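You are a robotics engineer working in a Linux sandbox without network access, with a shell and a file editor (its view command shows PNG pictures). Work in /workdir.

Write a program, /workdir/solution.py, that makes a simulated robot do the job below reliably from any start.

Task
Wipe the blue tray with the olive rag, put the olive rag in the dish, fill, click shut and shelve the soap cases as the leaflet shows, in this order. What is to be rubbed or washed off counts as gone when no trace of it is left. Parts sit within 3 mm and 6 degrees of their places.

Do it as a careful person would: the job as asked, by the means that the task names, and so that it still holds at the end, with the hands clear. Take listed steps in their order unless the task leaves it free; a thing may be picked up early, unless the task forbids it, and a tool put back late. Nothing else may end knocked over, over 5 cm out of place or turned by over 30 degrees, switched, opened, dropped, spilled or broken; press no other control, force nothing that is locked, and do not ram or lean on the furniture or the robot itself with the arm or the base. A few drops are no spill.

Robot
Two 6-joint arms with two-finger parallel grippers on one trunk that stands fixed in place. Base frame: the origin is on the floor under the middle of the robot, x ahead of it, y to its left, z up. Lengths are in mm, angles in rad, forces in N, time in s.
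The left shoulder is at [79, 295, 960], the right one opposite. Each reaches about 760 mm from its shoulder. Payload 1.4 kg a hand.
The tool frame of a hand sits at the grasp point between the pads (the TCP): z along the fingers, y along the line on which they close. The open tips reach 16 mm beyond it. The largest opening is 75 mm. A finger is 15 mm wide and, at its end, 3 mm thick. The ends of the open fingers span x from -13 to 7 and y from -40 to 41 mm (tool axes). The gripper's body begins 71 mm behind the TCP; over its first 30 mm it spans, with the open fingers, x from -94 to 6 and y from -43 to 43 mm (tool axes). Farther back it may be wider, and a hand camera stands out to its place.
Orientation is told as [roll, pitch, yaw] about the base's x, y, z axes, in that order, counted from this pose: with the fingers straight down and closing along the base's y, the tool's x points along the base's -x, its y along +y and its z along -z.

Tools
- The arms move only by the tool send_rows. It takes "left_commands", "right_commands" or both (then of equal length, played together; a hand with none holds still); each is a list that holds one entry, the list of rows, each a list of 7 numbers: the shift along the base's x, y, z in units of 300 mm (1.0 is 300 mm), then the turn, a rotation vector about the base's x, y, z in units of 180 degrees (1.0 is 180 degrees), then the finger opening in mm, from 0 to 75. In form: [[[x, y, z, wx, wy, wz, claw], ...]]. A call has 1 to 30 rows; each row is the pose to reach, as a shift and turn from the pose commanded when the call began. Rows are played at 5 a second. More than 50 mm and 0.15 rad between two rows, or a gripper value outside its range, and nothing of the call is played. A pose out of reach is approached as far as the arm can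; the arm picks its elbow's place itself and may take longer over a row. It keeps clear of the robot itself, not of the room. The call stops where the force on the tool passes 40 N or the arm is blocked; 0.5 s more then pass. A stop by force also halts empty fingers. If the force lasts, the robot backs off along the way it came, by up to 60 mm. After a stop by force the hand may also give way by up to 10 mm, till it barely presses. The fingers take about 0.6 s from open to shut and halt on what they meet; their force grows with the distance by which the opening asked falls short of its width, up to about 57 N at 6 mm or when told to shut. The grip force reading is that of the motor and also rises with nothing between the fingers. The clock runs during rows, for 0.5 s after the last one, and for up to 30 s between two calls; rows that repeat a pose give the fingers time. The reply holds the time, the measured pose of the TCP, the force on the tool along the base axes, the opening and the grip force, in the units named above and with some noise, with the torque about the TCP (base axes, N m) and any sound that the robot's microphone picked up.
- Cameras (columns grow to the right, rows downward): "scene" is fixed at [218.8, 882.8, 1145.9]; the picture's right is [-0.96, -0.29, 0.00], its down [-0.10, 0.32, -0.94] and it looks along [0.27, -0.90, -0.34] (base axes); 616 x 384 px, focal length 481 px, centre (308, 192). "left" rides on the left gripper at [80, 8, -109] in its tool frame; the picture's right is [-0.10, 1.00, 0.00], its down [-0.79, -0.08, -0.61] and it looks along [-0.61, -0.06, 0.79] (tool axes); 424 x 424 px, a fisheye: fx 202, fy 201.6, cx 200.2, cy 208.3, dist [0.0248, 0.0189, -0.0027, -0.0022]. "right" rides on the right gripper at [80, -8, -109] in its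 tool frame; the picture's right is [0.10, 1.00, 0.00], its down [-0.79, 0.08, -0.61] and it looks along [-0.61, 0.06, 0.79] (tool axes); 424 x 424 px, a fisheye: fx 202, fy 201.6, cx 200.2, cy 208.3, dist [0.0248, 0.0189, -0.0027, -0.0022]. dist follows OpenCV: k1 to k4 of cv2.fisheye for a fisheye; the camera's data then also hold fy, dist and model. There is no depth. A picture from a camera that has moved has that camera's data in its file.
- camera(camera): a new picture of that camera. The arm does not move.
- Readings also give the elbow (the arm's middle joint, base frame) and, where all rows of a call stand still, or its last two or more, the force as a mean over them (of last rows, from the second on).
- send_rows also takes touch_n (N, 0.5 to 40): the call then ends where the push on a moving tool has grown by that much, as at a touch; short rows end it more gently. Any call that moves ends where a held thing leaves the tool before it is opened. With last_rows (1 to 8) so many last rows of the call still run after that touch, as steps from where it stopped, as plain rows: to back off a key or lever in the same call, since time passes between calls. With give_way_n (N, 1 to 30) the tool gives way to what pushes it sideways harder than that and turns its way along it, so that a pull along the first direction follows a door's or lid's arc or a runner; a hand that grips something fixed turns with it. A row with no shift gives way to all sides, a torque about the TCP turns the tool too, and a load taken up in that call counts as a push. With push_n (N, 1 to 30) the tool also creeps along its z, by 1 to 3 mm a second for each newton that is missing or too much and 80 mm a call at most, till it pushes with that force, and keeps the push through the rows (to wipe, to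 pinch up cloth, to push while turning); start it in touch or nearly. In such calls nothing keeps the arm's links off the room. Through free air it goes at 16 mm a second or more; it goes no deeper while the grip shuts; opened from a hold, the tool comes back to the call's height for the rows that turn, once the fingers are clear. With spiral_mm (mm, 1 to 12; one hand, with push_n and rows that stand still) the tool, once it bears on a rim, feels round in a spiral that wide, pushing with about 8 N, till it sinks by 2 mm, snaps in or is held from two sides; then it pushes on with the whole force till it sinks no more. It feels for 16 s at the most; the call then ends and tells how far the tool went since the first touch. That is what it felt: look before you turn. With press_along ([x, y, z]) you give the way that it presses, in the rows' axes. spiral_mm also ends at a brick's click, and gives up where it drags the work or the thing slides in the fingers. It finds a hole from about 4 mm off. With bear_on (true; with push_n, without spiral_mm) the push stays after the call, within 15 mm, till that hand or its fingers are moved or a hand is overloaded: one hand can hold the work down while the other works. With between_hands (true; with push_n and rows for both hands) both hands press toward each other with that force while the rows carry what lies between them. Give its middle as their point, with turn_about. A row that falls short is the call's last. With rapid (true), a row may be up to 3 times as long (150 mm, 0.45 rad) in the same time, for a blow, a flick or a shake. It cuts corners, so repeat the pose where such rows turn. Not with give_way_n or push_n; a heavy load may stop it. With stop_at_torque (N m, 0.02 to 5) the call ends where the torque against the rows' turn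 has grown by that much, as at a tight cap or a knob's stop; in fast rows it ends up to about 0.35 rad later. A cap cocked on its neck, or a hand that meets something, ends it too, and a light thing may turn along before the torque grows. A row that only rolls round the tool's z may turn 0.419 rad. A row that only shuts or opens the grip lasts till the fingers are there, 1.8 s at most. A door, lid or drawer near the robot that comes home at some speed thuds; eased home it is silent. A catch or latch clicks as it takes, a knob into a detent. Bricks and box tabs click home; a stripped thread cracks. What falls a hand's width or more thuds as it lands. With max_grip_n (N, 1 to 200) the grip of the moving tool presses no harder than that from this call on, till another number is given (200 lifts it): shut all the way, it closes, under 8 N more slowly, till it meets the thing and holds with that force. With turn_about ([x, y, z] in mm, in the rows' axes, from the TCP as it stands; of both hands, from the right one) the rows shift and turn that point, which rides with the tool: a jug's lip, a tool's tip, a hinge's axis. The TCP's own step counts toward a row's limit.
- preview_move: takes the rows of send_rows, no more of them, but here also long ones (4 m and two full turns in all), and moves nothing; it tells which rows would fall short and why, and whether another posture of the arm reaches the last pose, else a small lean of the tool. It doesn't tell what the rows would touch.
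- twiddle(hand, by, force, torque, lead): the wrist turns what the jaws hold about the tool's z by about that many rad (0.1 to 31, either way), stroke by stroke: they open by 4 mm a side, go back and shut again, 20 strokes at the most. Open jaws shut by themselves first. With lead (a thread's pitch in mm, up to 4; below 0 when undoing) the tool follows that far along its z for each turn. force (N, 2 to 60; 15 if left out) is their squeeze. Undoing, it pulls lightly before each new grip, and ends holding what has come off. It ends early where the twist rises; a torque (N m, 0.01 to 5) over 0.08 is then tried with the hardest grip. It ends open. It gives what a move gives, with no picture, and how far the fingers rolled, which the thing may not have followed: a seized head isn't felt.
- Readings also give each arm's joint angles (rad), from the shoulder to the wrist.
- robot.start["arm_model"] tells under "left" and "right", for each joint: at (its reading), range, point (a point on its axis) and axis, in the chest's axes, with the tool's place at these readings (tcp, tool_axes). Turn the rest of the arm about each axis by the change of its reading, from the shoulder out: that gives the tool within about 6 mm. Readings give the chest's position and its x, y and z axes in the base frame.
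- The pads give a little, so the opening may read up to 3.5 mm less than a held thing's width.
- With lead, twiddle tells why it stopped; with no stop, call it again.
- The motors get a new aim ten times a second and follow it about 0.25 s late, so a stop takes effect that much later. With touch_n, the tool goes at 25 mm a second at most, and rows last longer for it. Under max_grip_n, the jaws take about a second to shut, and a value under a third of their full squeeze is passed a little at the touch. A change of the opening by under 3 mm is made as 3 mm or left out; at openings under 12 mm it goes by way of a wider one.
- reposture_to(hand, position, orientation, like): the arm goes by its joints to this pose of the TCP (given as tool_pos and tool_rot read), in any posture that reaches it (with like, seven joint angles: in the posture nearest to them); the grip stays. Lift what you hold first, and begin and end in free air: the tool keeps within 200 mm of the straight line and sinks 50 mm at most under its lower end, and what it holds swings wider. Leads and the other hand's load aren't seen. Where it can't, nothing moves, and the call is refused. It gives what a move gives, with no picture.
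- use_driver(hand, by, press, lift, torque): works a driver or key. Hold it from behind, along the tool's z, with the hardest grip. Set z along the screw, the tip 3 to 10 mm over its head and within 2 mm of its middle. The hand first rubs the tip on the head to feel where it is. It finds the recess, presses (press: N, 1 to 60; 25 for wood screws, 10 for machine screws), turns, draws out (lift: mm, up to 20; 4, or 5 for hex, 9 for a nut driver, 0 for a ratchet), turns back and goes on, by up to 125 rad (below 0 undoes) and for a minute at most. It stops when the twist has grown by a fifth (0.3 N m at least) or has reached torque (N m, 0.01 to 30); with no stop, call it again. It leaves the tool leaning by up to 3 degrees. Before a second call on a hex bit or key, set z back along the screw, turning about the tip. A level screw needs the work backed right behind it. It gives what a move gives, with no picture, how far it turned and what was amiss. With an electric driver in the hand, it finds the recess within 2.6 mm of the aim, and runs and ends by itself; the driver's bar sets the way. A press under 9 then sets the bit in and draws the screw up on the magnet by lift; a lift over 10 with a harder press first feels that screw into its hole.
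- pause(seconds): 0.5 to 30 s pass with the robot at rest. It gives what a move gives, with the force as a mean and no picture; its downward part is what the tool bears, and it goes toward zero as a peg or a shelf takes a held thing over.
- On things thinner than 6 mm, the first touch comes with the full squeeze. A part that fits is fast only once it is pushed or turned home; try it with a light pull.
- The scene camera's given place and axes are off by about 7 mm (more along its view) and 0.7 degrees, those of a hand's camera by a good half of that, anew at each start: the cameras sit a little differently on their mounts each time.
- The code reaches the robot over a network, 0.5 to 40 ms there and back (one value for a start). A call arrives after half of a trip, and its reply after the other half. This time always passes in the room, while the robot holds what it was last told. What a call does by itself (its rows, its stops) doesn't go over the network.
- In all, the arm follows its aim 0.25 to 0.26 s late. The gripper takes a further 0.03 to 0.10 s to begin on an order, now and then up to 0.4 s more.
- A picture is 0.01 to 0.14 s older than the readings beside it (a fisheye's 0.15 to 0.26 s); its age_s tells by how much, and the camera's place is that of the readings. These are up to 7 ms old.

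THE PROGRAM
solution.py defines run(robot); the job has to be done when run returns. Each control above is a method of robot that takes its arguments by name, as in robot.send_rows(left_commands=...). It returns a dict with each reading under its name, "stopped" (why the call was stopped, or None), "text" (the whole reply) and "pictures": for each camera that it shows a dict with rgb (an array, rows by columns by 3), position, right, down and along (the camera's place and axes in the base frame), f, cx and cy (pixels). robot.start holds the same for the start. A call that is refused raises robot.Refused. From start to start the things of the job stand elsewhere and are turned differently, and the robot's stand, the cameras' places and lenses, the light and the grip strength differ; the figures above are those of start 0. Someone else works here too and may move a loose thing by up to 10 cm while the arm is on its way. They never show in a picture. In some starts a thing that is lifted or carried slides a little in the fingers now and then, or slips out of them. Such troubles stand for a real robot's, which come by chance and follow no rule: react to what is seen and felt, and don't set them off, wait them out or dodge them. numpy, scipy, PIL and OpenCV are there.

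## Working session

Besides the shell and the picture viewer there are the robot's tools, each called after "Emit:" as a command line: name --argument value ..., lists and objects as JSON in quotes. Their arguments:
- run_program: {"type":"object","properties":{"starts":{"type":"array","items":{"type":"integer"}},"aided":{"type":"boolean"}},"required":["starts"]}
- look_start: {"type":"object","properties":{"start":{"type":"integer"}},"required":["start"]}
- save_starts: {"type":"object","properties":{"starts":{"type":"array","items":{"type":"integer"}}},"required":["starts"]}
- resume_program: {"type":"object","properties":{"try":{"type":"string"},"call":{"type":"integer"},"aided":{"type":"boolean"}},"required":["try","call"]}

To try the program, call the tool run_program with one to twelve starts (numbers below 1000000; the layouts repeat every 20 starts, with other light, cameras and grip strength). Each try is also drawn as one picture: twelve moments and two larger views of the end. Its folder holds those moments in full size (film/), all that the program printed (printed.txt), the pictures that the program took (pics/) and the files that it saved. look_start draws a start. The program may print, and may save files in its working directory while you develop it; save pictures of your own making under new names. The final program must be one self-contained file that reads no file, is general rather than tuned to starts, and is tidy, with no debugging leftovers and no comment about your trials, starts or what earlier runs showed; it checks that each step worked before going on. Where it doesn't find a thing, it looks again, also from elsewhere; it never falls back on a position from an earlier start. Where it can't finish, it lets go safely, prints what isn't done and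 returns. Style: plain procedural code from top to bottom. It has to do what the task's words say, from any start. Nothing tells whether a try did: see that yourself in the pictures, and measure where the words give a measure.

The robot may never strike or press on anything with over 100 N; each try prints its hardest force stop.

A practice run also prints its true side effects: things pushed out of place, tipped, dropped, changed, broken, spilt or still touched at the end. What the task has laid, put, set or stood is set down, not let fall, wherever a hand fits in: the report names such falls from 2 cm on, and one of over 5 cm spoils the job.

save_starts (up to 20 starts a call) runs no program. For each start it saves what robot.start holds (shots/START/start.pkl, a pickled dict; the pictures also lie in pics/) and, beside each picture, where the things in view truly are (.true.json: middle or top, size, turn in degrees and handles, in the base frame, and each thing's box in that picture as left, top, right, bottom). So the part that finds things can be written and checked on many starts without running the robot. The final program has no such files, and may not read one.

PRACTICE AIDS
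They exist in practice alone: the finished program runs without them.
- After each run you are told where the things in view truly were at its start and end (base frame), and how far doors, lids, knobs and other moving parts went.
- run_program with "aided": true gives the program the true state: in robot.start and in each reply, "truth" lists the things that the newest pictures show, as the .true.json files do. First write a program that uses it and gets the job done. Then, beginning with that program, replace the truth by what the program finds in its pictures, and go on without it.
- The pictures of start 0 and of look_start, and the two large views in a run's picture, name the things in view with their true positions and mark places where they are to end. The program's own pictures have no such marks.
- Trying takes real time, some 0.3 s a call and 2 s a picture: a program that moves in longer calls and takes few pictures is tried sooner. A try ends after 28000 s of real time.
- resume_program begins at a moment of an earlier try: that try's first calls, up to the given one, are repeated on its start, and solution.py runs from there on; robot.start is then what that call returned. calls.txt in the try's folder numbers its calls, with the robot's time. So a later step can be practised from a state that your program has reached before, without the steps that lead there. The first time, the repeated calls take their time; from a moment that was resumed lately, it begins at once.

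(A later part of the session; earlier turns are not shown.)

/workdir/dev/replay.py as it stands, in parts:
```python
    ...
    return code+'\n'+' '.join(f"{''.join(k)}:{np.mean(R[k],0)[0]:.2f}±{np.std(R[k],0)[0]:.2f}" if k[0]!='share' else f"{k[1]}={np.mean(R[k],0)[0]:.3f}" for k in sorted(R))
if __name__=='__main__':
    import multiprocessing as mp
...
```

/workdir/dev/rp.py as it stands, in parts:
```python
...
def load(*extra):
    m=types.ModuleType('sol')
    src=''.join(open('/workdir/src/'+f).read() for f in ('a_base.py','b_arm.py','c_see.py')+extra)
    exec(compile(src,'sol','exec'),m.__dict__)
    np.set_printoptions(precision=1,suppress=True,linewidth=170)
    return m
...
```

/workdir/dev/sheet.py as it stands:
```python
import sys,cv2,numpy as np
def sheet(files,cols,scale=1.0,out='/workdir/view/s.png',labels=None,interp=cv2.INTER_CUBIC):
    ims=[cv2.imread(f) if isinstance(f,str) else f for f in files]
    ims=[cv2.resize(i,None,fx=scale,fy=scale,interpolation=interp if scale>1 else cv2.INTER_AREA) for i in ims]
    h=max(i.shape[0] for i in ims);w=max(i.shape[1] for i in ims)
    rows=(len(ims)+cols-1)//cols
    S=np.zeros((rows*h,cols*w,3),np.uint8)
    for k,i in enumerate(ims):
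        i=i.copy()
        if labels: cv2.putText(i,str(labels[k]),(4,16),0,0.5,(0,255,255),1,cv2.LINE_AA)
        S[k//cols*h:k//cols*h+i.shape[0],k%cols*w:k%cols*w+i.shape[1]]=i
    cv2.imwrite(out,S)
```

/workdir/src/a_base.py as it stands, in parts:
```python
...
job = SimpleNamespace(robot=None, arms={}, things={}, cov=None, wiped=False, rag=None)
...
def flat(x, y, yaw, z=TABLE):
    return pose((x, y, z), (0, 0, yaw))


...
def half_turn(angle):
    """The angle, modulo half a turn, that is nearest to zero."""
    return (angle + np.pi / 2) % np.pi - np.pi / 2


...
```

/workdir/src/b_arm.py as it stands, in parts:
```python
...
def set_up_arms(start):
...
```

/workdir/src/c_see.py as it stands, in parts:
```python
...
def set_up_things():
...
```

```bash
cd /workdir; cat src/d_plan.py src/e_handle.py
```

```text
# ---------------------------------------------------------------- planning

# How far above a thing's underside the fingertips take it, and with what force.
GRIPS = {"tray": (3.5, 10), "soap": (10.0, 12), "laid soap": (14.8, 8), "lid": (6.0, 9), "case": (4.0, 14)}
GRIP_CHOICES = [(tilt, along) for tilt in range(0, 51, 5) for along in (0, -7, -14)]
BOTH_WAYS = np.array([np.eye(4), pose(turn=(0, 0, np.pi))])
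FINGERTIPS = np.array([(6.4, 0, 15.9), (-3.9, 0, 15.3)])


def hand_points(hand, opening):
    """Points on the fingers, the gripper's body and the camera, and the room that each needs."""
    fingers = np.vstack([np.linspace(edge[:-1], edge[1:], 2, endpoint=False).reshape(-1, 3) for edge in FINGERS])
    fingers[:, 1] -= np.sign(fingers[:, 1]) * (75 - opening) / 2
    body = [(x, y, -71) for x in (-94, -44, 6) for y in (-43, 0, 43)]
    camera = [(x, 8 * SIDE[hand], -109) for x in (30, 55, 80)]
    return np.vstack([fingers, body, camera]), np.r_[[0] * len(fingers), [3] * len(body), 12, 12, 22]


def distance_to(thing, points):
    """Distances of points from the block that a thing takes up."""
    own, size = carry(inverse(thing.pose), points), thing.hull.max(axis=0)
    radius = 0 if thing.kind == "shelf" else 14
    aside = np.linalg.norm(np.maximum(np.abs(own[..., :2]) - size[:2] + radius, 0), axis=-1)
    rails = (thing.kind == "shelf") & ((np.abs(own[..., 1]) > 154) | (own[..., 0] > 52))
    return np.hypot(np.maximum(aside - radius, 0), np.maximum(own[..., 2] - size[2] - 17 * rails, 0))


def room_around(points, ignored):
    standing = [thing for thing in known_things(but=ignored) if not thing.hand]
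    return np.min([distance_to(thing, points) for thing in standing], axis=0)


def placed_points(places, points):
    return points @ np.swapaxes(places[..., :3, :3], -1, -2) + places[..., None, :3, 3]


def clearance(hand, tools, opening, ignored=(), load=np.zeros((0, 3))):
    """Least distance of the hand and its load, at each of these poses, from what is around."""
    points, room = hand_points(hand, opening)
    points, room = placed_points(tools, np.vstack([points, load])), np.r_[room, np.zeros(len(load))]
    over_table = np.where(room > 0, points[..., 2] - TABLE, np.inf)
    return (np.minimum(over_table, room_around(points, ignored)) - room).min(axis=-1)


def footprint(thing):
    half = thing.hull.max(axis=0) - 2
    return np.array([(x * half[0], y * half[1], 0) for x in np.linspace(-1, 1, 5) for y in (-1, 0, 1)])


def grip_poses(grip):
    """The tool's pose in a thing's frame for each choice of tilt and offset along the thing."""
    tools = np.array([tool_pose((0, 0, 0), 0, tilt * DEG) for tilt, _ in GRIP_CHOICES])
    tools[:, 2, 3] = GRIPS[grip][0] - placed_points(tools, FINGERTIPS)[..., 2].min(axis=1)
    tools[:, 0, 3] = [along for _, along in GRIP_CHOICES] - 10 * tools[:, 0, 2]
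    return tools


def grip_costs(grip, places, ignored):
    """Cost by place, hand, grip choice and way round; with ignored as None only reach counts."""
    tools = np.reshape(places, (-1, 1, 1, 4, 4)) @ BOTH_WAYS @ grip_poses(grip)[:, None]
    awkward = np.array([[abs(tilt - 10) / 2 - 0.7 * along] for tilt, along in GRIP_CHOICES])
    costs = []
    for hand in SIDE:
        spare = np.minimum(leeway(hand, tools), leeway(hand, raised(tools, 50)))
        cost = np.where(spare > 0, awkward + 60 * np.maximum(0.12 - spare, 0), np.inf)
        if ignored is not None:
            room = clearance(hand, tools[spare > 0], WIDTH[grip.split()[-1]] + 10, ignored)
            cost[spare > 0] += np.where(room > 1, 4 * np.maximum(8 - room, 0), np.inf)
        costs.append(cost)
    return np.stack(costs, axis=1)


def route_costs(grip, starts, goals, ignored):
    """Cost of the best single grip that takes a thing from each start to each goal."""
    return sum(grip_costs(grip, places, ignored).min(axis=-1) for places in (starts, goals)).min(axis=(1, 2))


def grip_of(thing):
    return "laid soap" if is_laid(thing) else thing.kind


def level(thing):
    """A thing's pose as if it lay level, with its middle where it is."""
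    middle = thing.hull[:, 2].max() / 2
    x, y, z = carry(where(thing), (0, 0, middle))
    return flat(x, y, yaw_of(where(thing)), z - middle)


def contents_and_base(thing):
    """The thing with whatever it lies in or holds, none of which is in the way of gripping it."""
    return [other for other in known_things() if other.kind != "shelf"
            and np.linalg.norm(where(other)[:2, 3] - where(thing)[:2, 3]) < 20]


def plan_move(thing, goal, ignored):
    """The hand, the grip and the hand's headings at both ends for taking a thing to a goal, or None."""
    places = np.array([level(thing), goal])
    costs = grip_costs(grip_of(thing), places, contents_and_base(thing) + ignored)
    total = costs.min(axis=-1).sum(axis=0)
    if not np.isfinite(total.min()):
        return None
    hand, choice = np.unravel_index(np.argmin(total), total.shape)
    headings = [yaw_of(place) for place in places @ BOTH_WAYS[costs[:, hand, choice].argmin(axis=-1)]]
    return SimpleNamespace(hand=list(SIDE)[hand], grip=grip_poses(grip_of(thing))[choice], cost=total.min(),
                           start=headings[0], end=headings[1])


def best_spot(thing, cost_from_there):
    """The free spot on the table that is best for a thing to be taken to, and its cost."""
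    spots = np.array([flat(x, y, yaw * DEG) for x in range(385, 530, 16) for y in range(-420, 421, 14)
                      for yaw in range(-60, 61, 15)])
    ignored, outlines = contents_and_base(thing), placed_points(spots, footprint(thing))
    room = room_around(outlines, ignored).min(axis=-1)
    if job.rag is not None:
        room = np.minimum(room, np.linalg.norm(outlines[..., :2] - job.rag, axis=-1).min(axis=-1) - 85)
    spots, cramped = spots[room > 10], 1.5 * np.maximum(30 - room[room > 10], 0)
    for obstacles in (None, ignored):
        costs = cramped + route_costs(grip_of(thing), level(thing), spots, obstacles) + cost_from_there(spots, obstacles)
        order = np.argsort(costs)[:60]
        spots, cramped, costs = spots[order], cramped[order], costs[order]
    return spots[0], costs[0]


def reaching(hand, point, most_tilt=50):
    """The steepest tool pose, heading away from the shoulder, that brings the fingertips to a point."""
    offset = np.subtract(point[:2], job.arms[hand].shoulder[:2, 3])
    for tilt in range(0, most_tilt + 1, 5):
        tool = tool_pose(point, np.arctan2(offset[1], offset[0]), tilt * DEG) @ pose((0, 0, -16))
        if min(leeway(hand, tool), leeway(hand, raised(tool, 80))) > 0.04:
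            break
    return tool


# ---------------------------------------------------------------- getting about

LOOKOUTS = ((500, 290, 950, 20), (500, 130, 930, 25), (440, 60, 870, 15), (400, 300, 900, 5),
            (620, 250, 920, 35), (480, 460, 920, 15), (560, 60, 900, 40))


def held_by(hand):
    return next((thing for thing in known_things() if thing.hand == hand), None)


def travel(hand, goal, opening=None, lowest=45):
    """Go to a tool pose, just high enough to pass over whatever stands in the way."""
    other = "left" if hand == "right" else "right"
    if SIDE[other] * tool_now(other)[1, 3] < 330 or tool_now(other)[0, 3] > 350:
        go_over(other, tool_pose((300, 400 * SIDE[other], 950), 0), None, 130)
    return go_over(hand, goal, opening, lowest)


def within_reach(hand, tool):
    """The tool pose, drawn toward the shoulder as far as the arm needs to reach it."""
    arm = job.arms[hand]
    back = (arm.shoulder[:3, 3] - tool[:3, 3]) * [1, 1, 0]
    for _ in range(20):
        if solve_angles(arm, tool)[2] > 0.45:
            break
        tool = pose(5 * back / np.linalg.norm(back)) @ tool
    return tool


def go_over(hand, goal, opening, lowest):
    start, thing = tool_now(hand), held_by(hand)
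    load = carry(thing.pose, footprint(thing)) if thing else np.zeros((0, 3))
    for height in np.arange(TABLE + lowest, TABLE + 220, 8):
        ends = [within_reach(hand, raised(end, height - end[2, 3])) if height > end[2, 3] else end
                for end in (start, goal)]
        path = np.array([between(*ends, share) for share in np.linspace(0, 1, 25)])
        if clearance(hand, path, job.arms[hand].gap, (), load).min() > 14:
            break
    step = 24 if thing else 35
    if height > start[2, 3] + 4 and not move(hand, ends[0], step=step):
        return False
    if height > goal[2, 3] + 4 and not move(hand, ends[1], opening, step):
        return False
    return move(hand, goal, opening, step)


def lookout(hand, x, y, z, tilt):
    shoulder = job.arms[hand].shoulder
    y *= SIDE[hand]
    return tool_pose((x, y, z), 0.6 * np.arctan2(y - shoulder[1, 3], x - shoulder[0, 3]), tilt * DEG)


def survey():
    """Look the table over with both hand cameras, which also measures the arms' errors."""
    for hand in SIDE:
        views = [take_view(hand, job.robot.start["pictures"][hand])] if hand == "left" else []
        move("right", tool_pose((300, -400, 950), 0), 75)
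        for place in LOOKOUTS[:4]:
            move(hand, lookout(hand, *place), 75)
            views.append(take_view(hand))
            find_mount(views[-3:])
            update(views[-1])
        move(hand, tool_pose((300, 400 * SIDE[hand], 950), 0))
    for thing in job.things.values():
        if thing.lost:
            locate(thing)


def free_hands(y):
    """The hands that hold nothing, the one nearer to this y first."""
    return sorted((hand for hand in SIDE if job.arms[hand].opening > 0), key=lambda hand: -SIDE[hand] * y)


def view_from_above(hand, point):
    """A tool pose from which the hand's camera has a near, steep view of a point."""
    offset = np.subtract(point[:2], job.arms[hand].shoulder[:2, 3])
    ahead = offset / np.linalg.norm(offset)
    distance = min(np.linalg.norm(offset) + 25, 610)
    return reaching(hand, (*(point[:2] - offset + distance * ahead), point[2] + 75), 40)


def search_views(last):
    """Pictures from over a thing's last known place, then from all round the table."""
    hands = free_hands(0 if last is None else last[1])
    if last is not None:
        for hand in hands:
            if np.linalg.norm(last[:2] - job.arms[hand].shoulder[:2, 3]) < 760:
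                travel(hand, view_from_above(hand, last), 75)
                yield look(hand)
    for hand in hands:
        for place in LOOKOUTS:
            travel(hand, lookout(hand, *place), 75)
            yield look(hand, anyhow=True)
    for hand in SIDE.keys() - hands:
        for place in LOOKOUTS[:2]:
            travel(hand, lookout(hand, *place), lowest=125)
            yield look(hand)


def locate(thing):
    """Get a fresh sight of a thing, wherever it is."""
    for view in search_views(None if thing.pose is None else thing.pose[:3, 3]):
        if sees(view, thing):
            return view
    raise Trouble(f"the {thing.name} can't be found")


# ---------------------------------------------------------------- picking and placing

def grip_tool(thing, plan):
    return turned_toward(level(thing), plan.start) @ plan.grip


def pick(thing, plan):
    """Close in on a thing by sight, grip it and lift it; tells whether it is then in the hand."""
    hand, planned, width = plan.hand, grip_tool(thing, plan), WIDTH[thing.kind]
    ignored, force = contents_and_base(thing), GRIPS[grip_of(thing)][1]
    opening = min(width + 10 + 2 * np.clip(clearance(hand, planned, width + 10, ignored) - 4, 0, 5), 75)
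    travel(hand, raised(planned, 55), opening)
    for height in (24, 0, None):
        view, tool = look(hand), grip_tool(thing, plan)
        if (not sees(view, thing) or np.linalg.norm(difference(tool, planned) * TURN_ARM) > 25
                or clearance(hand, tool, opening, ignored) < 0):
            thing.lost = not sees(view, thing)
            move(hand, raised(tool_now(hand), 30))
            return False
        if height is not None:
            move(hand, raised(tool, height), step=12)
    settle(hand, tool, 1.2)
    set_fingers(hand, 0, max_grip_n=force)
    held = inverse(tool_now(hand)) @ turned_toward(thing.pose, plan.start)
    held = pose(held[:3, 3] * [1, 0, 1], (0, np.arctan2(held[0, 2], held[2, 2]), 0))
    assume(thing, held, [0.7, 0.5, 0.7, 0.015, 0.015, 0.015], hand)
    for other in ignored:
        if other is not thing and thing.kind == "tray":
            other.lost = True
    if in_fingers(thing):
        move(hand, raised(tool_now(hand), 24), step=12)
    return still_held(thing)


def in_fingers(thing):
    return -7 < job.arms[thing.hand].gap - WIDTH[thing.kind] < 3.5


def still_held(thing):
    """Check by feel and sight; a thing that is no longer held is to be sought below the hand."""
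    hand = thing.hand
    if in_fingers(thing):
        look(hand)
        return True
    if job.arms[hand].gap > 10:
        move(hand, raised(tool_now(hand), TABLE + 3 - where(thing)[2, 3]), step=8)
    x, y = where(thing)[:2, 3]
    assume(thing, flat(x, y, yaw_of(where(thing)), resting_height(thing, x, y)), NUDGED)
    thing.lost = True
    set_fingers(hand, 75)
    move(hand, raised(tool_now(hand), 40))
    return False


def place_tool(thing, plan, goal):
    """The tool pose that brings a held thing to a goal, level if the arm allows it."""
    goal = turned_toward(goal, plan.end)
    tool = goal @ inverse(thing.pose)
    if leeway(plan.hand, tool) < -0.07 or clearance(plan.hand, tool, 56, known_things()[1:]) < 0:
        tool = goal @ plan.grip
        tool[:3, 3] += goal[:3, 3] - (tool @ thing.pose)[:3, 3]
    return tool


def bring(thing, plan, goal, base, hover):
    """Carry a held thing till it hovers over its goal, lined up by sight; tells whether it does."""
    hand, planned = plan.hand, goal()
    travel(hand, raised(place_tool(thing, plan, planned), hover + 34))
    for height in (hover + 10, hover, None):
        if not still_held(thing):
            return False
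        if base and base.lost or np.linalg.norm(goal()[:3, 3] - planned[:3, 3]) > 15:
            return follow(thing, plan, goal, base, hover)
        tool = place_tool(thing, plan, goal())
        if height is not None:
            move(hand, raised(tool, height), step=12)
    for _ in range(3 if base else 0):
        settle(hand, raised(place_tool(thing, plan, goal()), hover), 0.65, 2)
        if not still_held(thing):
            return False
        if misplaced(where(thing), goal()) < 1:
            break
    return True


def follow(thing, plan, goal, base, hover):
    """The goal has moved: go after it with the same grip if that reaches, else put the thing down."""
    if base.lost:
        move(plan.hand, raised(tool_now(plan.hand), 60))
        look(plan.hand)
    tools = goal() @ BOTH_WAYS @ plan.grip
    spare = leeway(plan.hand, tools)
    if not base.lost and spare.max() > 0:
        plan.end = heading_of(tools[np.argmax(spare)])
        return bring(thing, plan, goal, base, hover)
    if still_held(thing):
        put_aside(thing)
    return False


def put_aside(thing):
    """Set a held thing down on a free spot near the hand."""
    hand, grip = thing.hand, inverse(thing.pose)
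    spots = np.array([flat(x, y, yaw_of(where(thing))) for x in range(385, 620, 16) for y in range(-450, 451, 15)])
    room = np.minimum(room_around(placed_points(spots, footprint(thing)), ()).min(axis=-1),
                      clearance(hand, spots @ grip, 66))
    costs = (np.linalg.norm(spots[:, :2, 3] - where(thing)[:2, 3], axis=1) + 30 * np.maximum(20 - room, 0)
             + 2000 * (leeway(hand, spots @ grip) < 0))
    spot = spots[np.argmin(costs)]
    travel(hand, raised(spot @ grip, 20))
    if still_held(thing):
        move(hand, raised(spot @ inverse(thing.pose), -1), step=8)
        let_go(thing, spot)


def misplaced(place, goal):
    """How far off a goal a thing is, in mm; two degrees count as one mm."""
    return max(np.linalg.norm(place[:2, 3] - goal[:2, 3]), abs(half_turn(yaw_of(place) - yaw_of(goal))) / DEG / 2)


def let_go(thing, goal):
    """Open the fingers, a crack at first, and draw the hand back for a look at the thing."""
    hand, arm, place = thing.hand, job.arms[thing.hand], where(thing)
    for _ in range(3):
        set_fingers(hand, arm.gap + 3.2)
        play(hand, [arm.command] * 2, WIDTH[thing.kind] + 12)
        if arm.gap > arm.opening - 5:
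            break
        set_fingers(hand, 0)
        move(hand, raised(tool_now(hand), 4))
    assume(thing, flat(*place[:2, 3], yaw_of(place), goal[2, 3]), NUDGED / 3)
    move(hand, raised(tool_now(hand), 50), step=12)
    look(hand)


def set_down(thing, plan, goal, base):
    """Stand a held thing at its goal. A soap is let go with the fingertips at its tray's rim."""
    hover = 5.0
    if base and base.kind == "tray":
        hover = max(TRAY_RIM + 3.5 - TRAY_FLOOR - carry(inverse(thing.pose), FINGERTIPS)[:, 2].min(), 1.5)
    if not bring(thing, plan, goal, base, hover):
        return
    if not (base and base.kind == "tray"):
        move(plan.hand, raised(place_tool(thing, plan, goal()), -1), step=4)
    let_go(thing, goal())


def carry_to(thing, goal, base=None, put=set_down):
    """One try at taking a thing to a goal, or to a spot from which a single grip gets it there."""
    for each in (thing, base):
        if each and each.lost:
            locate(each)
    ignored = contents_and_base(base) if base and base.kind != "shelf" else []
    plan = plan_move(thing, goal(), ignored)
    if plan is None:
        spot, cost = best_spot(thing, lambda spots, obstacles: route_costs(
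            thing.kind, spots, goal(), obstacles and obstacles + ignored))
        if not np.isfinite(cost):
            raise Trouble(f"no grip takes the {thing.name} to its place")
        plan, goal, base, put = plan_move(thing, spot, []), lambda: spot, None, set_down
    if pick(thing, plan):
        put(thing, plan, goal, base)
```

```bash
cd /workdir; cat src/f_job.py; cat dev/hook.py dev/mk.sh dev/ed.py dev/dig.py dev/t.sh
```

```text
# ---------------------------------------------------------------- the rag

def rag_in(view):
    """The middle and the outline of the rag where it lies, or None."""
    found = blobs(view, "olive", "rag")
    if not found:
        return None
    outline = found[0][3]
    moments = cv2.moments(outline)
    return np.array([moments["m10"], moments["m01"]]) / moments["m00"], outline


def locate_rag():
    last = np.array([440, 360, TABLE]) if job.rag is None else np.r_[job.rag, TABLE]
    for view in search_views(last):
        if rag_in(view):
            job.rag, outline = rag_in(view)
            return outline
    raise Trouble("the olive rag can't be found")


def take_rag():
    """Pinch the rag up by its middle with the left hand."""
    arm = job.arms["left"]
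    for _ in range(6):
        locate_rag()
        tool = reaching("left", (*job.rag, TABLE))
        travel("left", raised(tool, 70), 45)
        for height in (30, None):
            found = rag_in(look("left"))
            if not found or np.linalg.norm(found[0] - job.rag) > 35:
                break
            if height:
                move("left", raised(tool, height))
        else:
            move("left", raised(tool, 6), step=12)
            play("left", [raised(arm.command, -depth) for depth in (8, 16, 21, 21)])
            play("left", [arm.command] * 3, 0, max_grip_n=40)
            move("left", raised(tool, 110), step=25)
            if holds_rag():
                return
        move("left", raised(tool, 110), 75)
    raise Trouble("the olive rag can't be picked up")


def holds_rag():
    """Whether cloth is between the left fingers; if not, they are opened."""
    if job.arms["left"].gap > 1.5:
        job.rag = None
        return True
    job.rag = tool_now("left")[:2, 3]
    set_fingers("left", 75)
    return False


def pale_patches(view, tray):
    """Which square millimetres of the tray's floor look whiter than its blue, or aren't seen."""
    x, y = np.mgrid[-33:33.1, -17:17.1]
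    floor, valid = laid_on(view, carry(tray.pose, np.stack([x, y, np.full(x.shape, TRAY_FLOOR)], axis=-1)))
    red, _, blue = cv2.split(cv2.GaussianBlur(floor, (0, 0), 1.0))
    paleness = (red - min(np.percentile(red / blue, 40), 0.35) * blue) / np.median(blue)
    job.floor = floor
    drains = (np.abs(x) < 15) & (np.abs(np.abs(y) - 5) < 2.5)
    level_part = np.hypot(np.maximum(np.abs(x) - 21, 0), np.maximum(np.abs(y) - 5, 0)) < 12
    return level_part & (~valid | (paleness > 0.06 + 0.1 * drains))


def residue(tray):
    """The area (mm2) of dirt in the tray. A gleam moves with the camera, so two views must agree."""
    traces = True
    for aside in ((0, 0, 0), (-30, -45, 10), (-45, 25, 0)):
        if tray.lost:
            locate(tray)
        travel("right", view_from_above("right", tray.pose[:3, 3] + aside), 75)
        view = look("right")
        if sees(view, tray):
            traces = traces & pale_patches(view, tray)
            if not traces.any():
                break
    return np.inf if traces is True else traces.sum()


def rub(tray):
    """Press the rag into the tray and run it round the floor, lane by lane."""
    arm = job.arms["left"]
    travel("left", raised(reaching("left", tray.pose[:3, 3]), 100), lowest=125)
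    if not holds_rag() or not sees(look("left"), tray):
        return
    middle = tray.pose[:3, 3] + [0, 0, TRAY_FLOOR]
    outward = middle - job.arms["left"].shoulder[:3, 3]
    tool = reaching("left", middle + 25 * outward / np.linalg.norm(outward) * [1, 1, 0])
    tool[:3, 3] += middle - carry(tool, (0, 0, 16))
    move("left", raised(tool, 22), step=15)
    wanted = raised(as_read(arm, tool), 5)
    centre = pushing(arm, wanted, (0, 0, 16), 5)
    play("left", [between(arm.command, centre, share) for share in (0.25, 0.5, 0.75, 1, 1)])
    for lane in (0, 10, -10, 12, -12, 0):
        drift = np.zeros(3)
        for way in (-1, 1):
            stroke = [tray.pose[:3, :3] @ (way * along, lane * 1.3, 0) for along in (-16, 0, 16, 30, 30)]
            if not play("left", [pose(shift) @ centre for shift in stroke]):
                break
            drift += (arm.read[:3, 3] - wanted[:3, 3] - tray.pose[:3, :3] @ (0, lane, 0)) / 2
        centre = pose(-0.7 * drift * [1, 1, 0]) @ centre
    play("left", [centre, centre])
    play("left", [between(arm.command, raised(arm.read, 25), share) for share in np.linspace(0.2, 1, 5)])
    move("left", raised(tool, 110), step=15)
    loosen(tray, NUDGED)


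def wipe_tray():
    tray = job.things["blue tray"]
    locate_rag()
    for _ in range(6):
        if job.arms["left"].opening > 0:
            stage(tray)
            take_rag()
        rub(tray)
        holds_rag()
        if residue(tray) < 3:
            job.wiped = True
            return
    raise Trouble("traces are left in the blue tray")


def rag_lies_in(dish):
    """Whether the rag is seen within the dish's rim."""
    view = locate(dish)
    rim = silhouette(view, carry(inverse(camera_now(view)) @ dish.pose, DISH[DISH[:, 2] > 0]))[1]
    inside = cv2.fillPoly(np.zeros_like(view.free), [np.int32(np.round(rim))], 1)
    near = cv2.dilate(inside, np.ones((61, 61))) & view.free
    return np.sum(view.rag & inside) > max(0.93 * np.sum(view.rag & near), 0.15 * inside.sum())


def put_rag_in_dish():
    dish = job.things["dish"]
    for _ in range(6):
        if job.arms["left"].opening > 0:
            take_rag()
        if dish.lost:
            locate(dish)
        aim = dish.pose[:3, 3].copy()
        tool = reaching("left", aim + [4, 0, 14], 55)
        tool = raised(tool, max(6 - clearance("left", tool, 45, [dish]), 0))
        travel("left", raised(tool, 90), lowest=125)
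        if not holds_rag() or not sees(look("left"), dish) or np.linalg.norm(dish.pose[:3, 3] - aim) > 10:
            continue
        move("left", tool, step=12)
        if not holds_rag():
            continue
        set_fingers("left", 50)
        move("left", raised(tool, 80), step=15)
        job.rag = aim[:2]
        if rag_lies_in(dish):
            job.rag = None
            return
    raise Trouble("the olive rag doesn't lie in the dish")


# ---------------------------------------------------------------- the soap cases

def shelf_place(colour):
    return job.things["shelf"].pose @ pose((0, SHELF_PLACE[colour], SHELF_TOP))


def soap_for(tray):
    return job.things[SOAP_FOR[tray.colour] + " soap"]


def loose_lids():
    return [thing for thing in job.things.values() if thing.kind == "lid"]


def cost_of_work(tray, places, obstacles):
    """How awkward it is to do the rest of a tray's job at each of these places."""
    soap, lids = soap_for(tray), loose_lids()
    lid = min(lids, key=lambda each: np.linalg.norm(each.pose[:2, 3] - (400, -200)))
    obstacles = obstacles and obstacles + [soap, lid]
    cost = 1.5 * route_costs("lid", level(lid), raised(places, LID_SEAT), obstacles)
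    cost += np.minimum(route_costs("case", places, shelf_place(tray.colour), obstacles and obstacles + lids), 90)
    if not is_laid(soap):
        cost += 0.5 * np.minimum(route_costs("soap", level(soap), raised(places, 8), obstacles), 110)
    if tray.colour == "blue" and not job.wiped:
        distance = np.linalg.norm(places[..., :2, 3] - job.arms["left"].shoulder[:2, 3], axis=-1)
        cost += np.maximum(distance - 520, 0)
    return cost


def stage(tray):
    """Move a tray to a spot where the hands can do its job, unless it stands well enough."""
    for _ in range(5):
        for thing in (tray, soap_for(tray), *loose_lids()):
            if thing.lost:
                locate(thing)
        here = cost_of_work(tray, tray.pose, contents_and_base(tray))[0]
        if here < 80:
            return
        spot, cost = best_spot(tray, lambda spots, obstacles: cost_of_work(tray, spots, obstacles))
        if cost + 15 >= here:
            return
        carry_to(tray, lambda: spot)


def soap_offset(tray):
    """How far off the tray's middle its soap lies, by a near look at both."""
    soap = soap_for(tray)
    if soap.lost:
        locate(soap)
    if not is_laid(soap):
        return np.inf
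    view = locate(tray)
    return misplaced(soap.pose, tray.pose) if sees(view, soap) else np.inf


def fill(colour):
    tray = job.things[colour + " tray"]
    for attempt in range(8):
        if not is_laid(soap_for(tray)):
            stage(tray)
        carry_to(soap_for(tray), lambda: raised(tray.pose, TRAY_FLOOR), tray)
        if soap_offset(tray) < 1.5 + 0.2 * attempt:
            return
    raise Trouble(f"the soap doesn't lie in the middle of the {colour} tray")


def lid_gap(lid, tray):
    """Lower a held lid till it rests lightly; how far above its seat its highest edge then stays."""
    arm = job.arms[lid.hand]
    play(lid.hand, [pushing(arm, arm.read, lid.pose[:3, 3], 2.5)] * 3)
    loosen(lid, HELD * 2)
    loosen(tray, NUDGED / 4)
    look(lid.hand)
    return carry(where(lid), footprint(lid))[:, 2].max() - TABLE - LID_SEAT


def snaps(lid):
    """Press a held lid down, harder and harder, till its snap is heard."""
    arm = job.arms[lid.hand]
    rest, heard = arm.read, False
    for newtons in range(6, 37, 3):
        played = play(lid.hand, [pushing(arm, rest, lid.pose[:3, 3], newtons)] * 3, max_grip_n=20)
        heard = "snap" in arm.heard
        if heard or not played or np.linalg.norm(arm.read[:3, 3] - rest[:3, 3]) > 12:
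            break
    play(lid.hand, [between(arm.command, arm.read, share) for share in (0.25, 0.5, 0.75, 1)])
    return heard


def press_home(lid, plan, goal, tray):
    """Fit a held lid over its tray's lip and snap it on; the two are a case from then on."""
    hand = plan.hand
    for attempt in range(5):
        if not bring(lid, plan, goal, tray, 11):
            return
        move(hand, place_tool(lid, plan, goal()), step=3)
        if lid_gap(lid, tray) < 2.8 + 0.5 * attempt and snaps(lid):
            del job.things[lid.name], job.things[soap_for(tray).name]
            up = [0, 0, LID_SEAT]
            tray.kind, tray.hull = "case", np.vstack([TRAY, LID + up])
            tray.parts = [part(EMBLEM + up, "yellow", noise=0.5), part(LID + up, "white"), *tray.parts]
            assume(tray, lid.pose @ pose((0, 0, -LID_SEAT)), NUDGED, hand)
            return let_go(tray, flat(0, 0, 0))
        move(hand, raised(tool_now(hand), 30), step=10)
        loosen(tray, NUDGED)
        if not still_held(lid):
            return
        if tilt_of(lid.pose @ plan.grip) > 10 * DEG:
            break
    put_aside(lid)


def click_shut(colour):
    tray = job.things[colour + " tray"]
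    for _ in range(8):
        lid = min(loose_lids(), key=lambda each: route_costs("lid", level(each), goal_of(tray), [each, *contents_and_base(tray)])[0]
                  + 0.02 * np.linalg.norm(each.pose[:2, 3] - tray.pose[:2, 3]))
        carry_to(lid, lambda: goal_of(tray), tray, press_home)
        if tray.kind == "case":
            return
    raise Trouble(f"the {colour} case doesn't click shut")


def goal_of(tray):
    return raised(tray.pose, LID_SEAT)


def shelf_offset(case):
    if case.lost or case.pose[2, 3] > TABLE + 20:
        locate(case)
    return misplaced(case.pose, shelf_place(case.colour))


def shelve(colour):
    case = job.things[colour + " tray"]
    for attempt in range(8):
        carry_to(case, lambda: shelf_place(colour), job.things["shelf"])
        if shelf_offset(case) < 1.3 + 0.2 * attempt:
            return
    raise Trouble(f"the {colour} case isn't in its place on the shelf")


def clear_hands():
    """Set down whatever is still held, and take both hands out of the way."""
    for hand in SIDE:
        if held_by(hand):
            put_aside(held_by(hand))
    for hand in SIDE:
        go_over(hand, tool_pose((300, 400 * SIDE[hand], 950), 0), None, 130)


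def run(robot):
    job.robot = robot
    set_up_things()
    set_up_arms(robot.start)
    steps = [("look the table over", survey, ()), ("wipe the blue tray", wipe_tray, ()),
             ("put the olive rag in the dish", put_rag_in_dish, ())]
    for text, step in (("fill the {} case", fill), ("click the {} case shut", click_shut),
                       ("shelve the {} case", shelve)):
        steps += [(text.format(colour), step, (colour,)) for colour in SOAP_FOR]
    try:
        while steps:
            steps[0][1](*steps[0][2])
            steps.pop(0)
        print("The job is done.")
    except (Trouble, robot.Refused) as trouble:
        print(f"Stopped: {trouble}. Not done: " + "; ".join(step[0] for step in steps) + ".")
    clear_hands()


# ================================================================ dev hook
import pickle as _pk, time as _tm, traceback as _tb
np.set_printoptions(precision=1, suppress=True, linewidth=170)
_LOG = []
_F = []
_DEPTH = [0]
def say(*a):
    if not _F: _F.append(open("trace.txt", "w"))
    print(f"{len(_LOG) - 1:4d}", " " * _DEPTH[0], *a, file=_F[0], flush=True)
_TRUTH = {}
def _note_truth(r):
    if r.get("truth"): _TRUTH["now"] = r["truth"]
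class _Rob:
    def __init__(s, r): s.r = r; s.start = r.start; s.Refused = r.Refused; _LOG.append(("start", None, r.start)); _note_truth(r.start)
    def __getattr__(s, n):
        def f(**k):
            try: r = getattr(s.r, n)(**k)
            except s.Refused as e: say("REFUSED", n, str(e)[:200]); raise
            _LOG.append((n, k, r)); _note_truth(r)
            if n != "camera":
                extra = [l[:170] for l in r["text"].split("\n") if not l.startswith(("time_s", "left_", "right_", "chest", "left joints", "right joints"))]
                if r.get("stopped") or extra: say("REPLY", n, r.get("stopped"), extra, r["left_contact_force"], r["right_contact_force"])
            return r
        return f
def truth_of(thing):
    n = {"soap": thing.name.replace(" soap", " guest soap"), "lid": "patterned lid", "dish": "enamel dish"}.get(thing.kind, thing.name)
    c = [t for t in _TRUTH.get("now", []) if t["name"] == n and "centre" in t]
    return min(c, key=lambda t: np.linalg.norm(where(thing)[:2, 3] - t["centre"][:2])) if c else None
def show(T): return np.r_[T[:3, 3], np.degrees(Rotation.from_matrix(T[:3, :3]).as_euler("xyz"))]
def overlay(view, tag=""):
    s = 2; im = cv2.resize(view.lens["rgb"][..., ::-1], None, fx=s, fy=s, interpolation=cv2.INTER_CUBIC)
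    ts = known_things(); pl = relative_motion(view, ts)
    for e in measure(view, ts, False):
        u = project(view, carry(pl[e.thing.name][0], e.own))
        for a, b, ok, nz in zip(u, e.targets, e.sharp, e.noise):
            cv2.circle(im, tuple(np.int32(np.round((a + .5) * s - .5))), 1, (0, 255, 255) if ok and np.linalg.norm(a - b) < 2.2 * nz else (0, 0, 255), -1)
    cv2.putText(im, tag, (5, 20), 0, .6, (0, 255, 255), 1, cv2.LINE_AA)
    return im
_STATES = []
_update = update
def update(view, anyhow=False):
    import copy
    before = {t.name: (t.pose, t.hand) for t in known_things()}
    pre = _pk.dumps(({h: vars(a) for h, a in job.arms.items()}, {n: {k: v for k, v in vars(t).items() if k not in ("hull", "parts")} for n, t in job.things.items()}, np.float32(job.cov), job.wiped))
    _update(view, anyhow)
    _STATES.append((len(_LOG) - 1, view.hand, camera_now(view), tool_now(view.hand), {t.name: (where(t), t.hand, t.kind) for t in known_things()}, dict(view.shares), pre))
    jumps = [f"{t.name}:{show(inverse(before[t.name][0]) @ t.pose)}" for t in known_things() if t.name in before and np.linalg.norm(difference(t.pose, before[t.name][0]) * [1, 1, 1, 40, 40, 40]) > (1.8 if t.hand else 6)]
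    say("look", view.hand[0], " ".join(f"{n.replace(' ', '')[:5]}:{s:.2f}" for n, s in view.shares.items() if s < 0.8 or job.things[n].hand), "LOST " * any(t.lost for t in known_things()) + ",".join(t.name for t in known_things() if t.lost), "JUMP " * bool(jumps) + " ".join(jumps))
    cv2.imwrite(f"ov{len(_LOG) - 1:04d}.jpg", overlay(view, f"{len(_LOG) - 1} {view.hand}"))
    return view
def report():
    for t in known_things():
        q = truth_of(t); T = where(t)
        say("   ", t.name, show(T), t.hand or "", ("err", T[:2, 3] - q["centre"][:2], round(float(np.degrees(half_turn(yaw_of(T) - np.radians(q["yaw"] + 90)))), 1)) if q else "")
def _brief(v):
    if isinstance(v, SimpleNamespace):
        if hasattr(v, "name"): return v.name
        if hasattr(v, "grip"): return f"[{v.hand} tilt {np.degrees(np.pi - tilt_of(v.grip)):.0f} x {v.grip[0, 3]:.0f} cost {v.cost:.0f} head {np.degrees(v.start):.0f}>{np.degrees(v.end):.0f}]"
        return "view"
    if isinstance(v, np.ndarray): return str(show(v)) if v.shape == (4, 4) else f"array{v.shape}"
    if isinstance(v, tuple): return " ".join(map(_brief, v))
    if isinstance(v, (float, np.floating)): return f"{v:.2f}"
    return "" if callable(v) or v is None else str(v)
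def _traced(name, after=None):
    f = globals().get(name)
    if not f: return
    def g(*a, **k):
        say(">", name, *map(_brief, a)); _DEPTH[0] += 1
        try: r = f(*a, **k)
        finally: _DEPTH[0] -= 1
        if r is not None: say("<", name, _brief(r))
        if after: after(*a)
        return r
    globals()[name] = g
for _n in "wipe_tray put_rag_in_dish fill click_shut shelve stage locate locate_rag take_rag rub pick follow put_aside best_spot rag_lies_in press_home snaps clear_hands drag".split(): _traced(_n)
_traced("survey", report)
_traced("residue", lambda t: np.save(f"floor{len(_LOG) - 1:04d}.npy", getattr(job, "floor", 0)))
_traced("bring", lambda t, p, g, b, h: t.hand and say("vs goal", show(inverse(turned_toward(g(), p.end)) @ where(t)), "hover", round(h, 1), "gap", job.arms[t.hand].gap))
_traced("let_go", lambda t, g: say("lies at", show(t.pose), "vs goal", show(inverse(turned_toward(g, yaw_of(t.pose))) @ t.pose)[[0, 1, 5]]))
def _true_rel(tray):
    a, b = truth_of(tray), truth_of(soap_for(tray))
    if a and b: say("TRUE soap in tray", carry(inverse(flat(*a["centre"][:2], yaw_of(tray.pose))), b["centre"])[:2], b["centre"][2], b["yaw"] - a["yaw"], "seen", (inverse(tray.pose) @ where(soap_for(tray)))[:2, 3])
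_traced("lid_gap", lambda l, t: say("LID vs seat", show(inverse(turned_toward(goal_of(t), yaw_of(where(l)))) @ where(l)), "F", job.arms[l.hand].force))
_traced("soap_offset", _true_rel)
def _true_shelf(case):
    a = truth_of(case)
    say("SHELF seen", show(inverse(shelf_place(case.colour)) @ case.pose)[[0, 1, 5]], "true", a and (a["centre"], a["yaw"]))
_traced("shelf_offset", _true_shelf)
_run = run
def run(robot):
    t0 = _tm.process_time()
    try: _run(_Rob(robot))
    except Exception: say(_tb.format_exc()); print(_tb.format_exc()[-400:])
    finally:
        say("cpu", _tm.process_time() - t0)
        try: report()
        except Exception: pass
        _pk.dump(_LOG, open("log.pkl", "wb")); _pk.dump(_STATES, open("states.pkl", "wb"))
#!/bin/bash
cd /workdir/src; cat a_base.py b_arm.py c_see.py d_plan.py e_handle.py f_job.py "$@" ../dev/hook.py > ../solution.py; python3 -m py_compile ../solution.py
def sub(f,a,b):
    p='/workdir/src/'+f; s=open(p).read(); assert s.count(a)==1,(f,s.count(a),a); open(p,'w').write(s.replace(a,b))
def func(f,name,text):
    """replace top-level def name by text"""
    import re
    p='/workdir/src/'+f; s=open(p).read(); a=s.index('def '+name+'(')
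    m=re.search(r'\n\n\n(?=\S)',s[a:]); b=a+m.start() if m else len(s.rstrip('\n'))
    open(p,'w').write(s[:a]+text.strip('\n')+s[b:] if text else s[:a]+s[b+3:])
import sys,glob,re,numpy as np
def nums(s): return [float(x) for x in re.findall(r'-?\d+\.?\d*(?:e-?\d+)?',s)]
f=lambda v:','.join(f'{x:.1f}' for x in v)
for pat in sys.argv[1:]:
  for d in sorted(glob.glob(f'/workdir/runs/{pat}*'),key=lambda d:(d.split('_')[0],int(re.findall(r'\d+$',d)[0]))):
    T=open(d+'/trace.txt').read().split('\n'); out=[]; 
    for l in T:
        n=l[:5].strip(); b=l[5:].strip()
        if re.match(r'> (fill|click_shut|shelve) ',b): out.append('|'+b.split()[1][:2].upper()+b.split()[2][0])
        elif b.startswith('< residue'): out.append('res'+b.split()[-1])
        elif b.startswith('> take_rag'): out.append('rag')
        elif b.startswith('> pick'): m=re.search(r'pick (\w)\w* (\w)\w* \[(\w)\w* tilt (\d+)',b); out.append(f'{m[1]}{m[2]}:{m[3].upper()}{m[4]}')
        elif b.startswith('< pick False'): out.append(f'MISS@{n}')
        elif b.startswith('< bring False'): out.append(f'DROP@{n}')
        elif b.startswith('TRUE soap'): v=nums(b); out.append('s('+f(v[:2])+')' if v[2]>751 else 's-')
        elif b.startswith('< lid_gap'): out.append('g'+b.split()[-1][:-1])
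        elif b.startswith('LID vs') and '-l' in sys.argv: v=nums(b); out.append('('+f([v[0],v[1],v[4]])+')')
        elif b.startswith('< snaps False'): out.append(f'NOSNAP@{n}')
        elif 'heard: snap' in b: v=nums(b); out.append(f'!{max(v[-1],v[-4]):.0f}N')
        elif b.startswith('REPLY') or b.startswith('REFUSED'): out.append(f'<{n} {b[6:70]}>')
        elif b.startswith('SHELF'): v=nums(b); out.append('h('+f(v[:2])+')')
        elif re.match(r'> (follow|put_aside|drag|make_room|nudge|right_up|flip)',b): out.append(b.split()[1].upper()+'@'+n)
        elif 'JUMP' in b and n.isdigit() and int(n)>60:
            for m in re.finditer(r'([a-z]+ ?[a-z0-9]*):\[([^\]]*)\]',b.split('JUMP')[1]):
                v=nums(m[2])
                if np.hypot(v[0],v[1])>12 or abs(v[4])>4 or m[1]=='shelf': out.append(f'J@{n}:{m[1].strip()[:7]}({v[0]:.0f},{v[1]:.0f},{v[2]:.0f},p{v[4]:.0f})')
        elif 'Error' in l: out.append(l)
        elif b.startswith('cpu'): out.append(f'end@{n} cpu{nums(b)[0]:.0f}')
    print(d.split('/')[-1],' '.join(out))
#!/bin/bash
# t.sh RUNGLOB from to : brief trace
for d in /workdir/runs/$1*; do echo "== $d"; awk -v a=${2:-20} -v b=${3:-99999} '$1>=a && $1<=b || $1+0==0' $d/trace.txt | grep -vE "look [lr] *$|> locate_rag|< locate_rag|< locate view|< bring True|< pick True|\('err'|^ *0 " | grep -vE "look [lr] ([a-z0-9]+:[01]\.[0-9]+ ?)* *$" | sed 's/  */ /g' | cut -c1-190; done
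```

```bash
cd /workdir; ls shots | head -50 | tr '\n' ' '; ls shots/2 shots/2/pics; python3 - <<'E'
import json,glob
for f in sorted(glob.glob('/workdir/shots/2/pics/*.true.json')):
    d=json.load(open(f)); print(f)
    for t in (d if isinstance(d,list) else d.get('things',d)): print('  ',{k:v for k,v in t.items() if k!='box'})
    break
E
cat dev/rp.py; ls runs | tail -8; df -h /workdir | tail -1
```

```text
0 1 10 11 12 13 14 15 16 17 18 19 2 3 4 5 6 7 8 9 shots/2:
pics
start.pkl

shots/2/pics:
000_left.json
000_left.png
000_left.true.json
000_right.json
000_right.png
000_right.true.json
000_scene.json
000_scene.png
000_scene.true.json
/workdir/shots/2/pics/000_left.true.json
   {'name': 'olive rag', 'centre': [440.0, 357.0, 745.0], 'corners': [[508.0, 432.0, 742.0], [393.0, 437.0, 742.0], [380.0, 284.0, 749.0], [497.0, 285.0, 745.0]], 'top_z': 761.0, 'own_corners': [[508.0, 432.0, 742.0], [497.0, 285.0, 745.0], [464.0, 280.0, 741.0], [493.0, 422.0, 756.0]], 'lies_open': 0.54}
   {'name': 'blue tray', 'centre': [415.0, -54.0, 748.0], 'size': [56.0, 88.0, 16.0], 'yaw': -85.0, 'tilt': 0, 'foot_top_z': [740.0, 756.0]}
   {'name': 'dish', 'top': [642.0, 324.0, 744.0], 'size': [194.0, 164.0], 'yaw': -75.0}
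   {'name': 'white guest soap', 'centre': [512.0, -326.0, 750.0], 'size': [38.0, 64.0, 21.0], 'yaw': -62.0, 'tilt': 0, 'foot_top_z': [740.0, 761.0]}
   {'name': 'pink tray', 'centre': [432.0, 107.0, 748.0], 'size': [56.0, 88.0, 16.0], 'yaw': -103.0, 'tilt': 0, 'foot_top_z': [740.0, 756.0]}
   {'name': 'yellow guest soap', 'centre': [603.0, -386.0, 750.0], 'size': [38.0, 64.0, 21.0], 'yaw': -119.0, 'tilt': 0, 'foot_top_z': [740.0, 761.0]}
   {'name': 'green tray', 'centre': [394.0, 195.0, 748.0], 'size': [56.0, 88.0, 16.0], 'yaw': -94.0, 'tilt': 0, 'foot_top_z': [740.0, 756.0]}
   {'name': 'purple guest soap', 'centre': [712.0, -242.0, 750.0], 'size': [38.0, 64.0, 21.0], 'yaw': -111.0, 'tilt': 0, 'foot_top_z': [740.0, 761.0]}
   {'name': 'patterned lid', 'centre': [536.0, -226.0, 752.0], 'size': [56.0, 88.0, 24.0], 'yaw': -107.0, 'tilt': 0, 'foot_top_z': [740.0, 764.0]}
   {'name': 'patterned lid', 'centre': [412.0, -191.0, 752.0], 'size': [56.0, 88.0, 24.0], 'yaw': -102.0, 'tilt': 0, 'foot_top_z': [740.0, 764.0]}
   {'name': 'patterned lid', 'centre': [401.0, -355.0, 752.0], 'size': [56.0, 88.0, 24.0], 'yaw': -110.0, 'tilt': 0, 'foot_top_z': [740.0, 764.0]}
import pickle, glob, sys, types, numpy as np
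sys.path.insert(0,'/workdir/dev')
from sheet import sheet
def load(*extra):
    m=types.ModuleType('sol')
    src=''.join(open('/workdir/src/'+f).read() for f in ('a_base.py','b_arm.py','c_see.py')+extra)
    exec(compile(src,'sol','exec'),m.__dict__)
    np.set_printoptions(precision=1,suppress=True,linewidth=170)
    return m
def log_of(run): return pickle.load(open(glob.glob(f'/workdir/runs/{run}*/log.pkl')[0],'rb'))
def begin(m,L):
    m.job.arms={}; m.job.things={}
    m.set_up_things(); m.set_up_arms(L[0][2])
def steps(m,L,last=10**9):
    """yields (index, view) for hand pictures"""
    for i,(n,k,r) in enumerate(L[1:last+1],1):
        if n=='camera':
            h=k['camera']
            if h!='scene': yield i,m.take_view(h,r['pictures'][h])
        elif 'left_tool_pos' in r: m.take_readings(r)
def show(T):
    from scipy.spatial.transform import Rotation
    return np.r_[T[:3,3],np.degrees(Rotation.from_matrix(T[:3,:3]).as_euler('xyz'))]
def crop(m,view,T,rings,half=70,s=5,gain=1.4,cam=None):
    import cv2
    seen=m.inverse(m.camera_now(view) if cam is None else cam)@T
    c=m.project(view,m.carry(seen,[0,0,10]))
    M=np.array([[s,0,half*s-s*c[0]],[0,s,half*s-s*c[1]]])
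    im=cv2.warpAffine(np.uint8(np.clip(view.lens['rgb'][...,::-1]*gain,0,255)),M,(2*half*s,2*half*s),flags=cv2.INTER_CUBIC)
    for r,col in rings:
        d=np.vstack([np.linspace(a,b,max(2,int(np.linalg.norm(a-b)/2)+1))[:-1] for a,b in zip(r,np.roll(r,-1,0))])
        for u in m.project(view,m.carry(seen,d)):
            cv2.circle(im,tuple(np.int32(np.round(M@[*u,1]))),1,col,-1)
    return im
010_start4
010_start7
011_start5
012_start5
013_start5
014_start0
014_start1
014_start2
/dev/vda        252G  3.0G   79G   4% /
```

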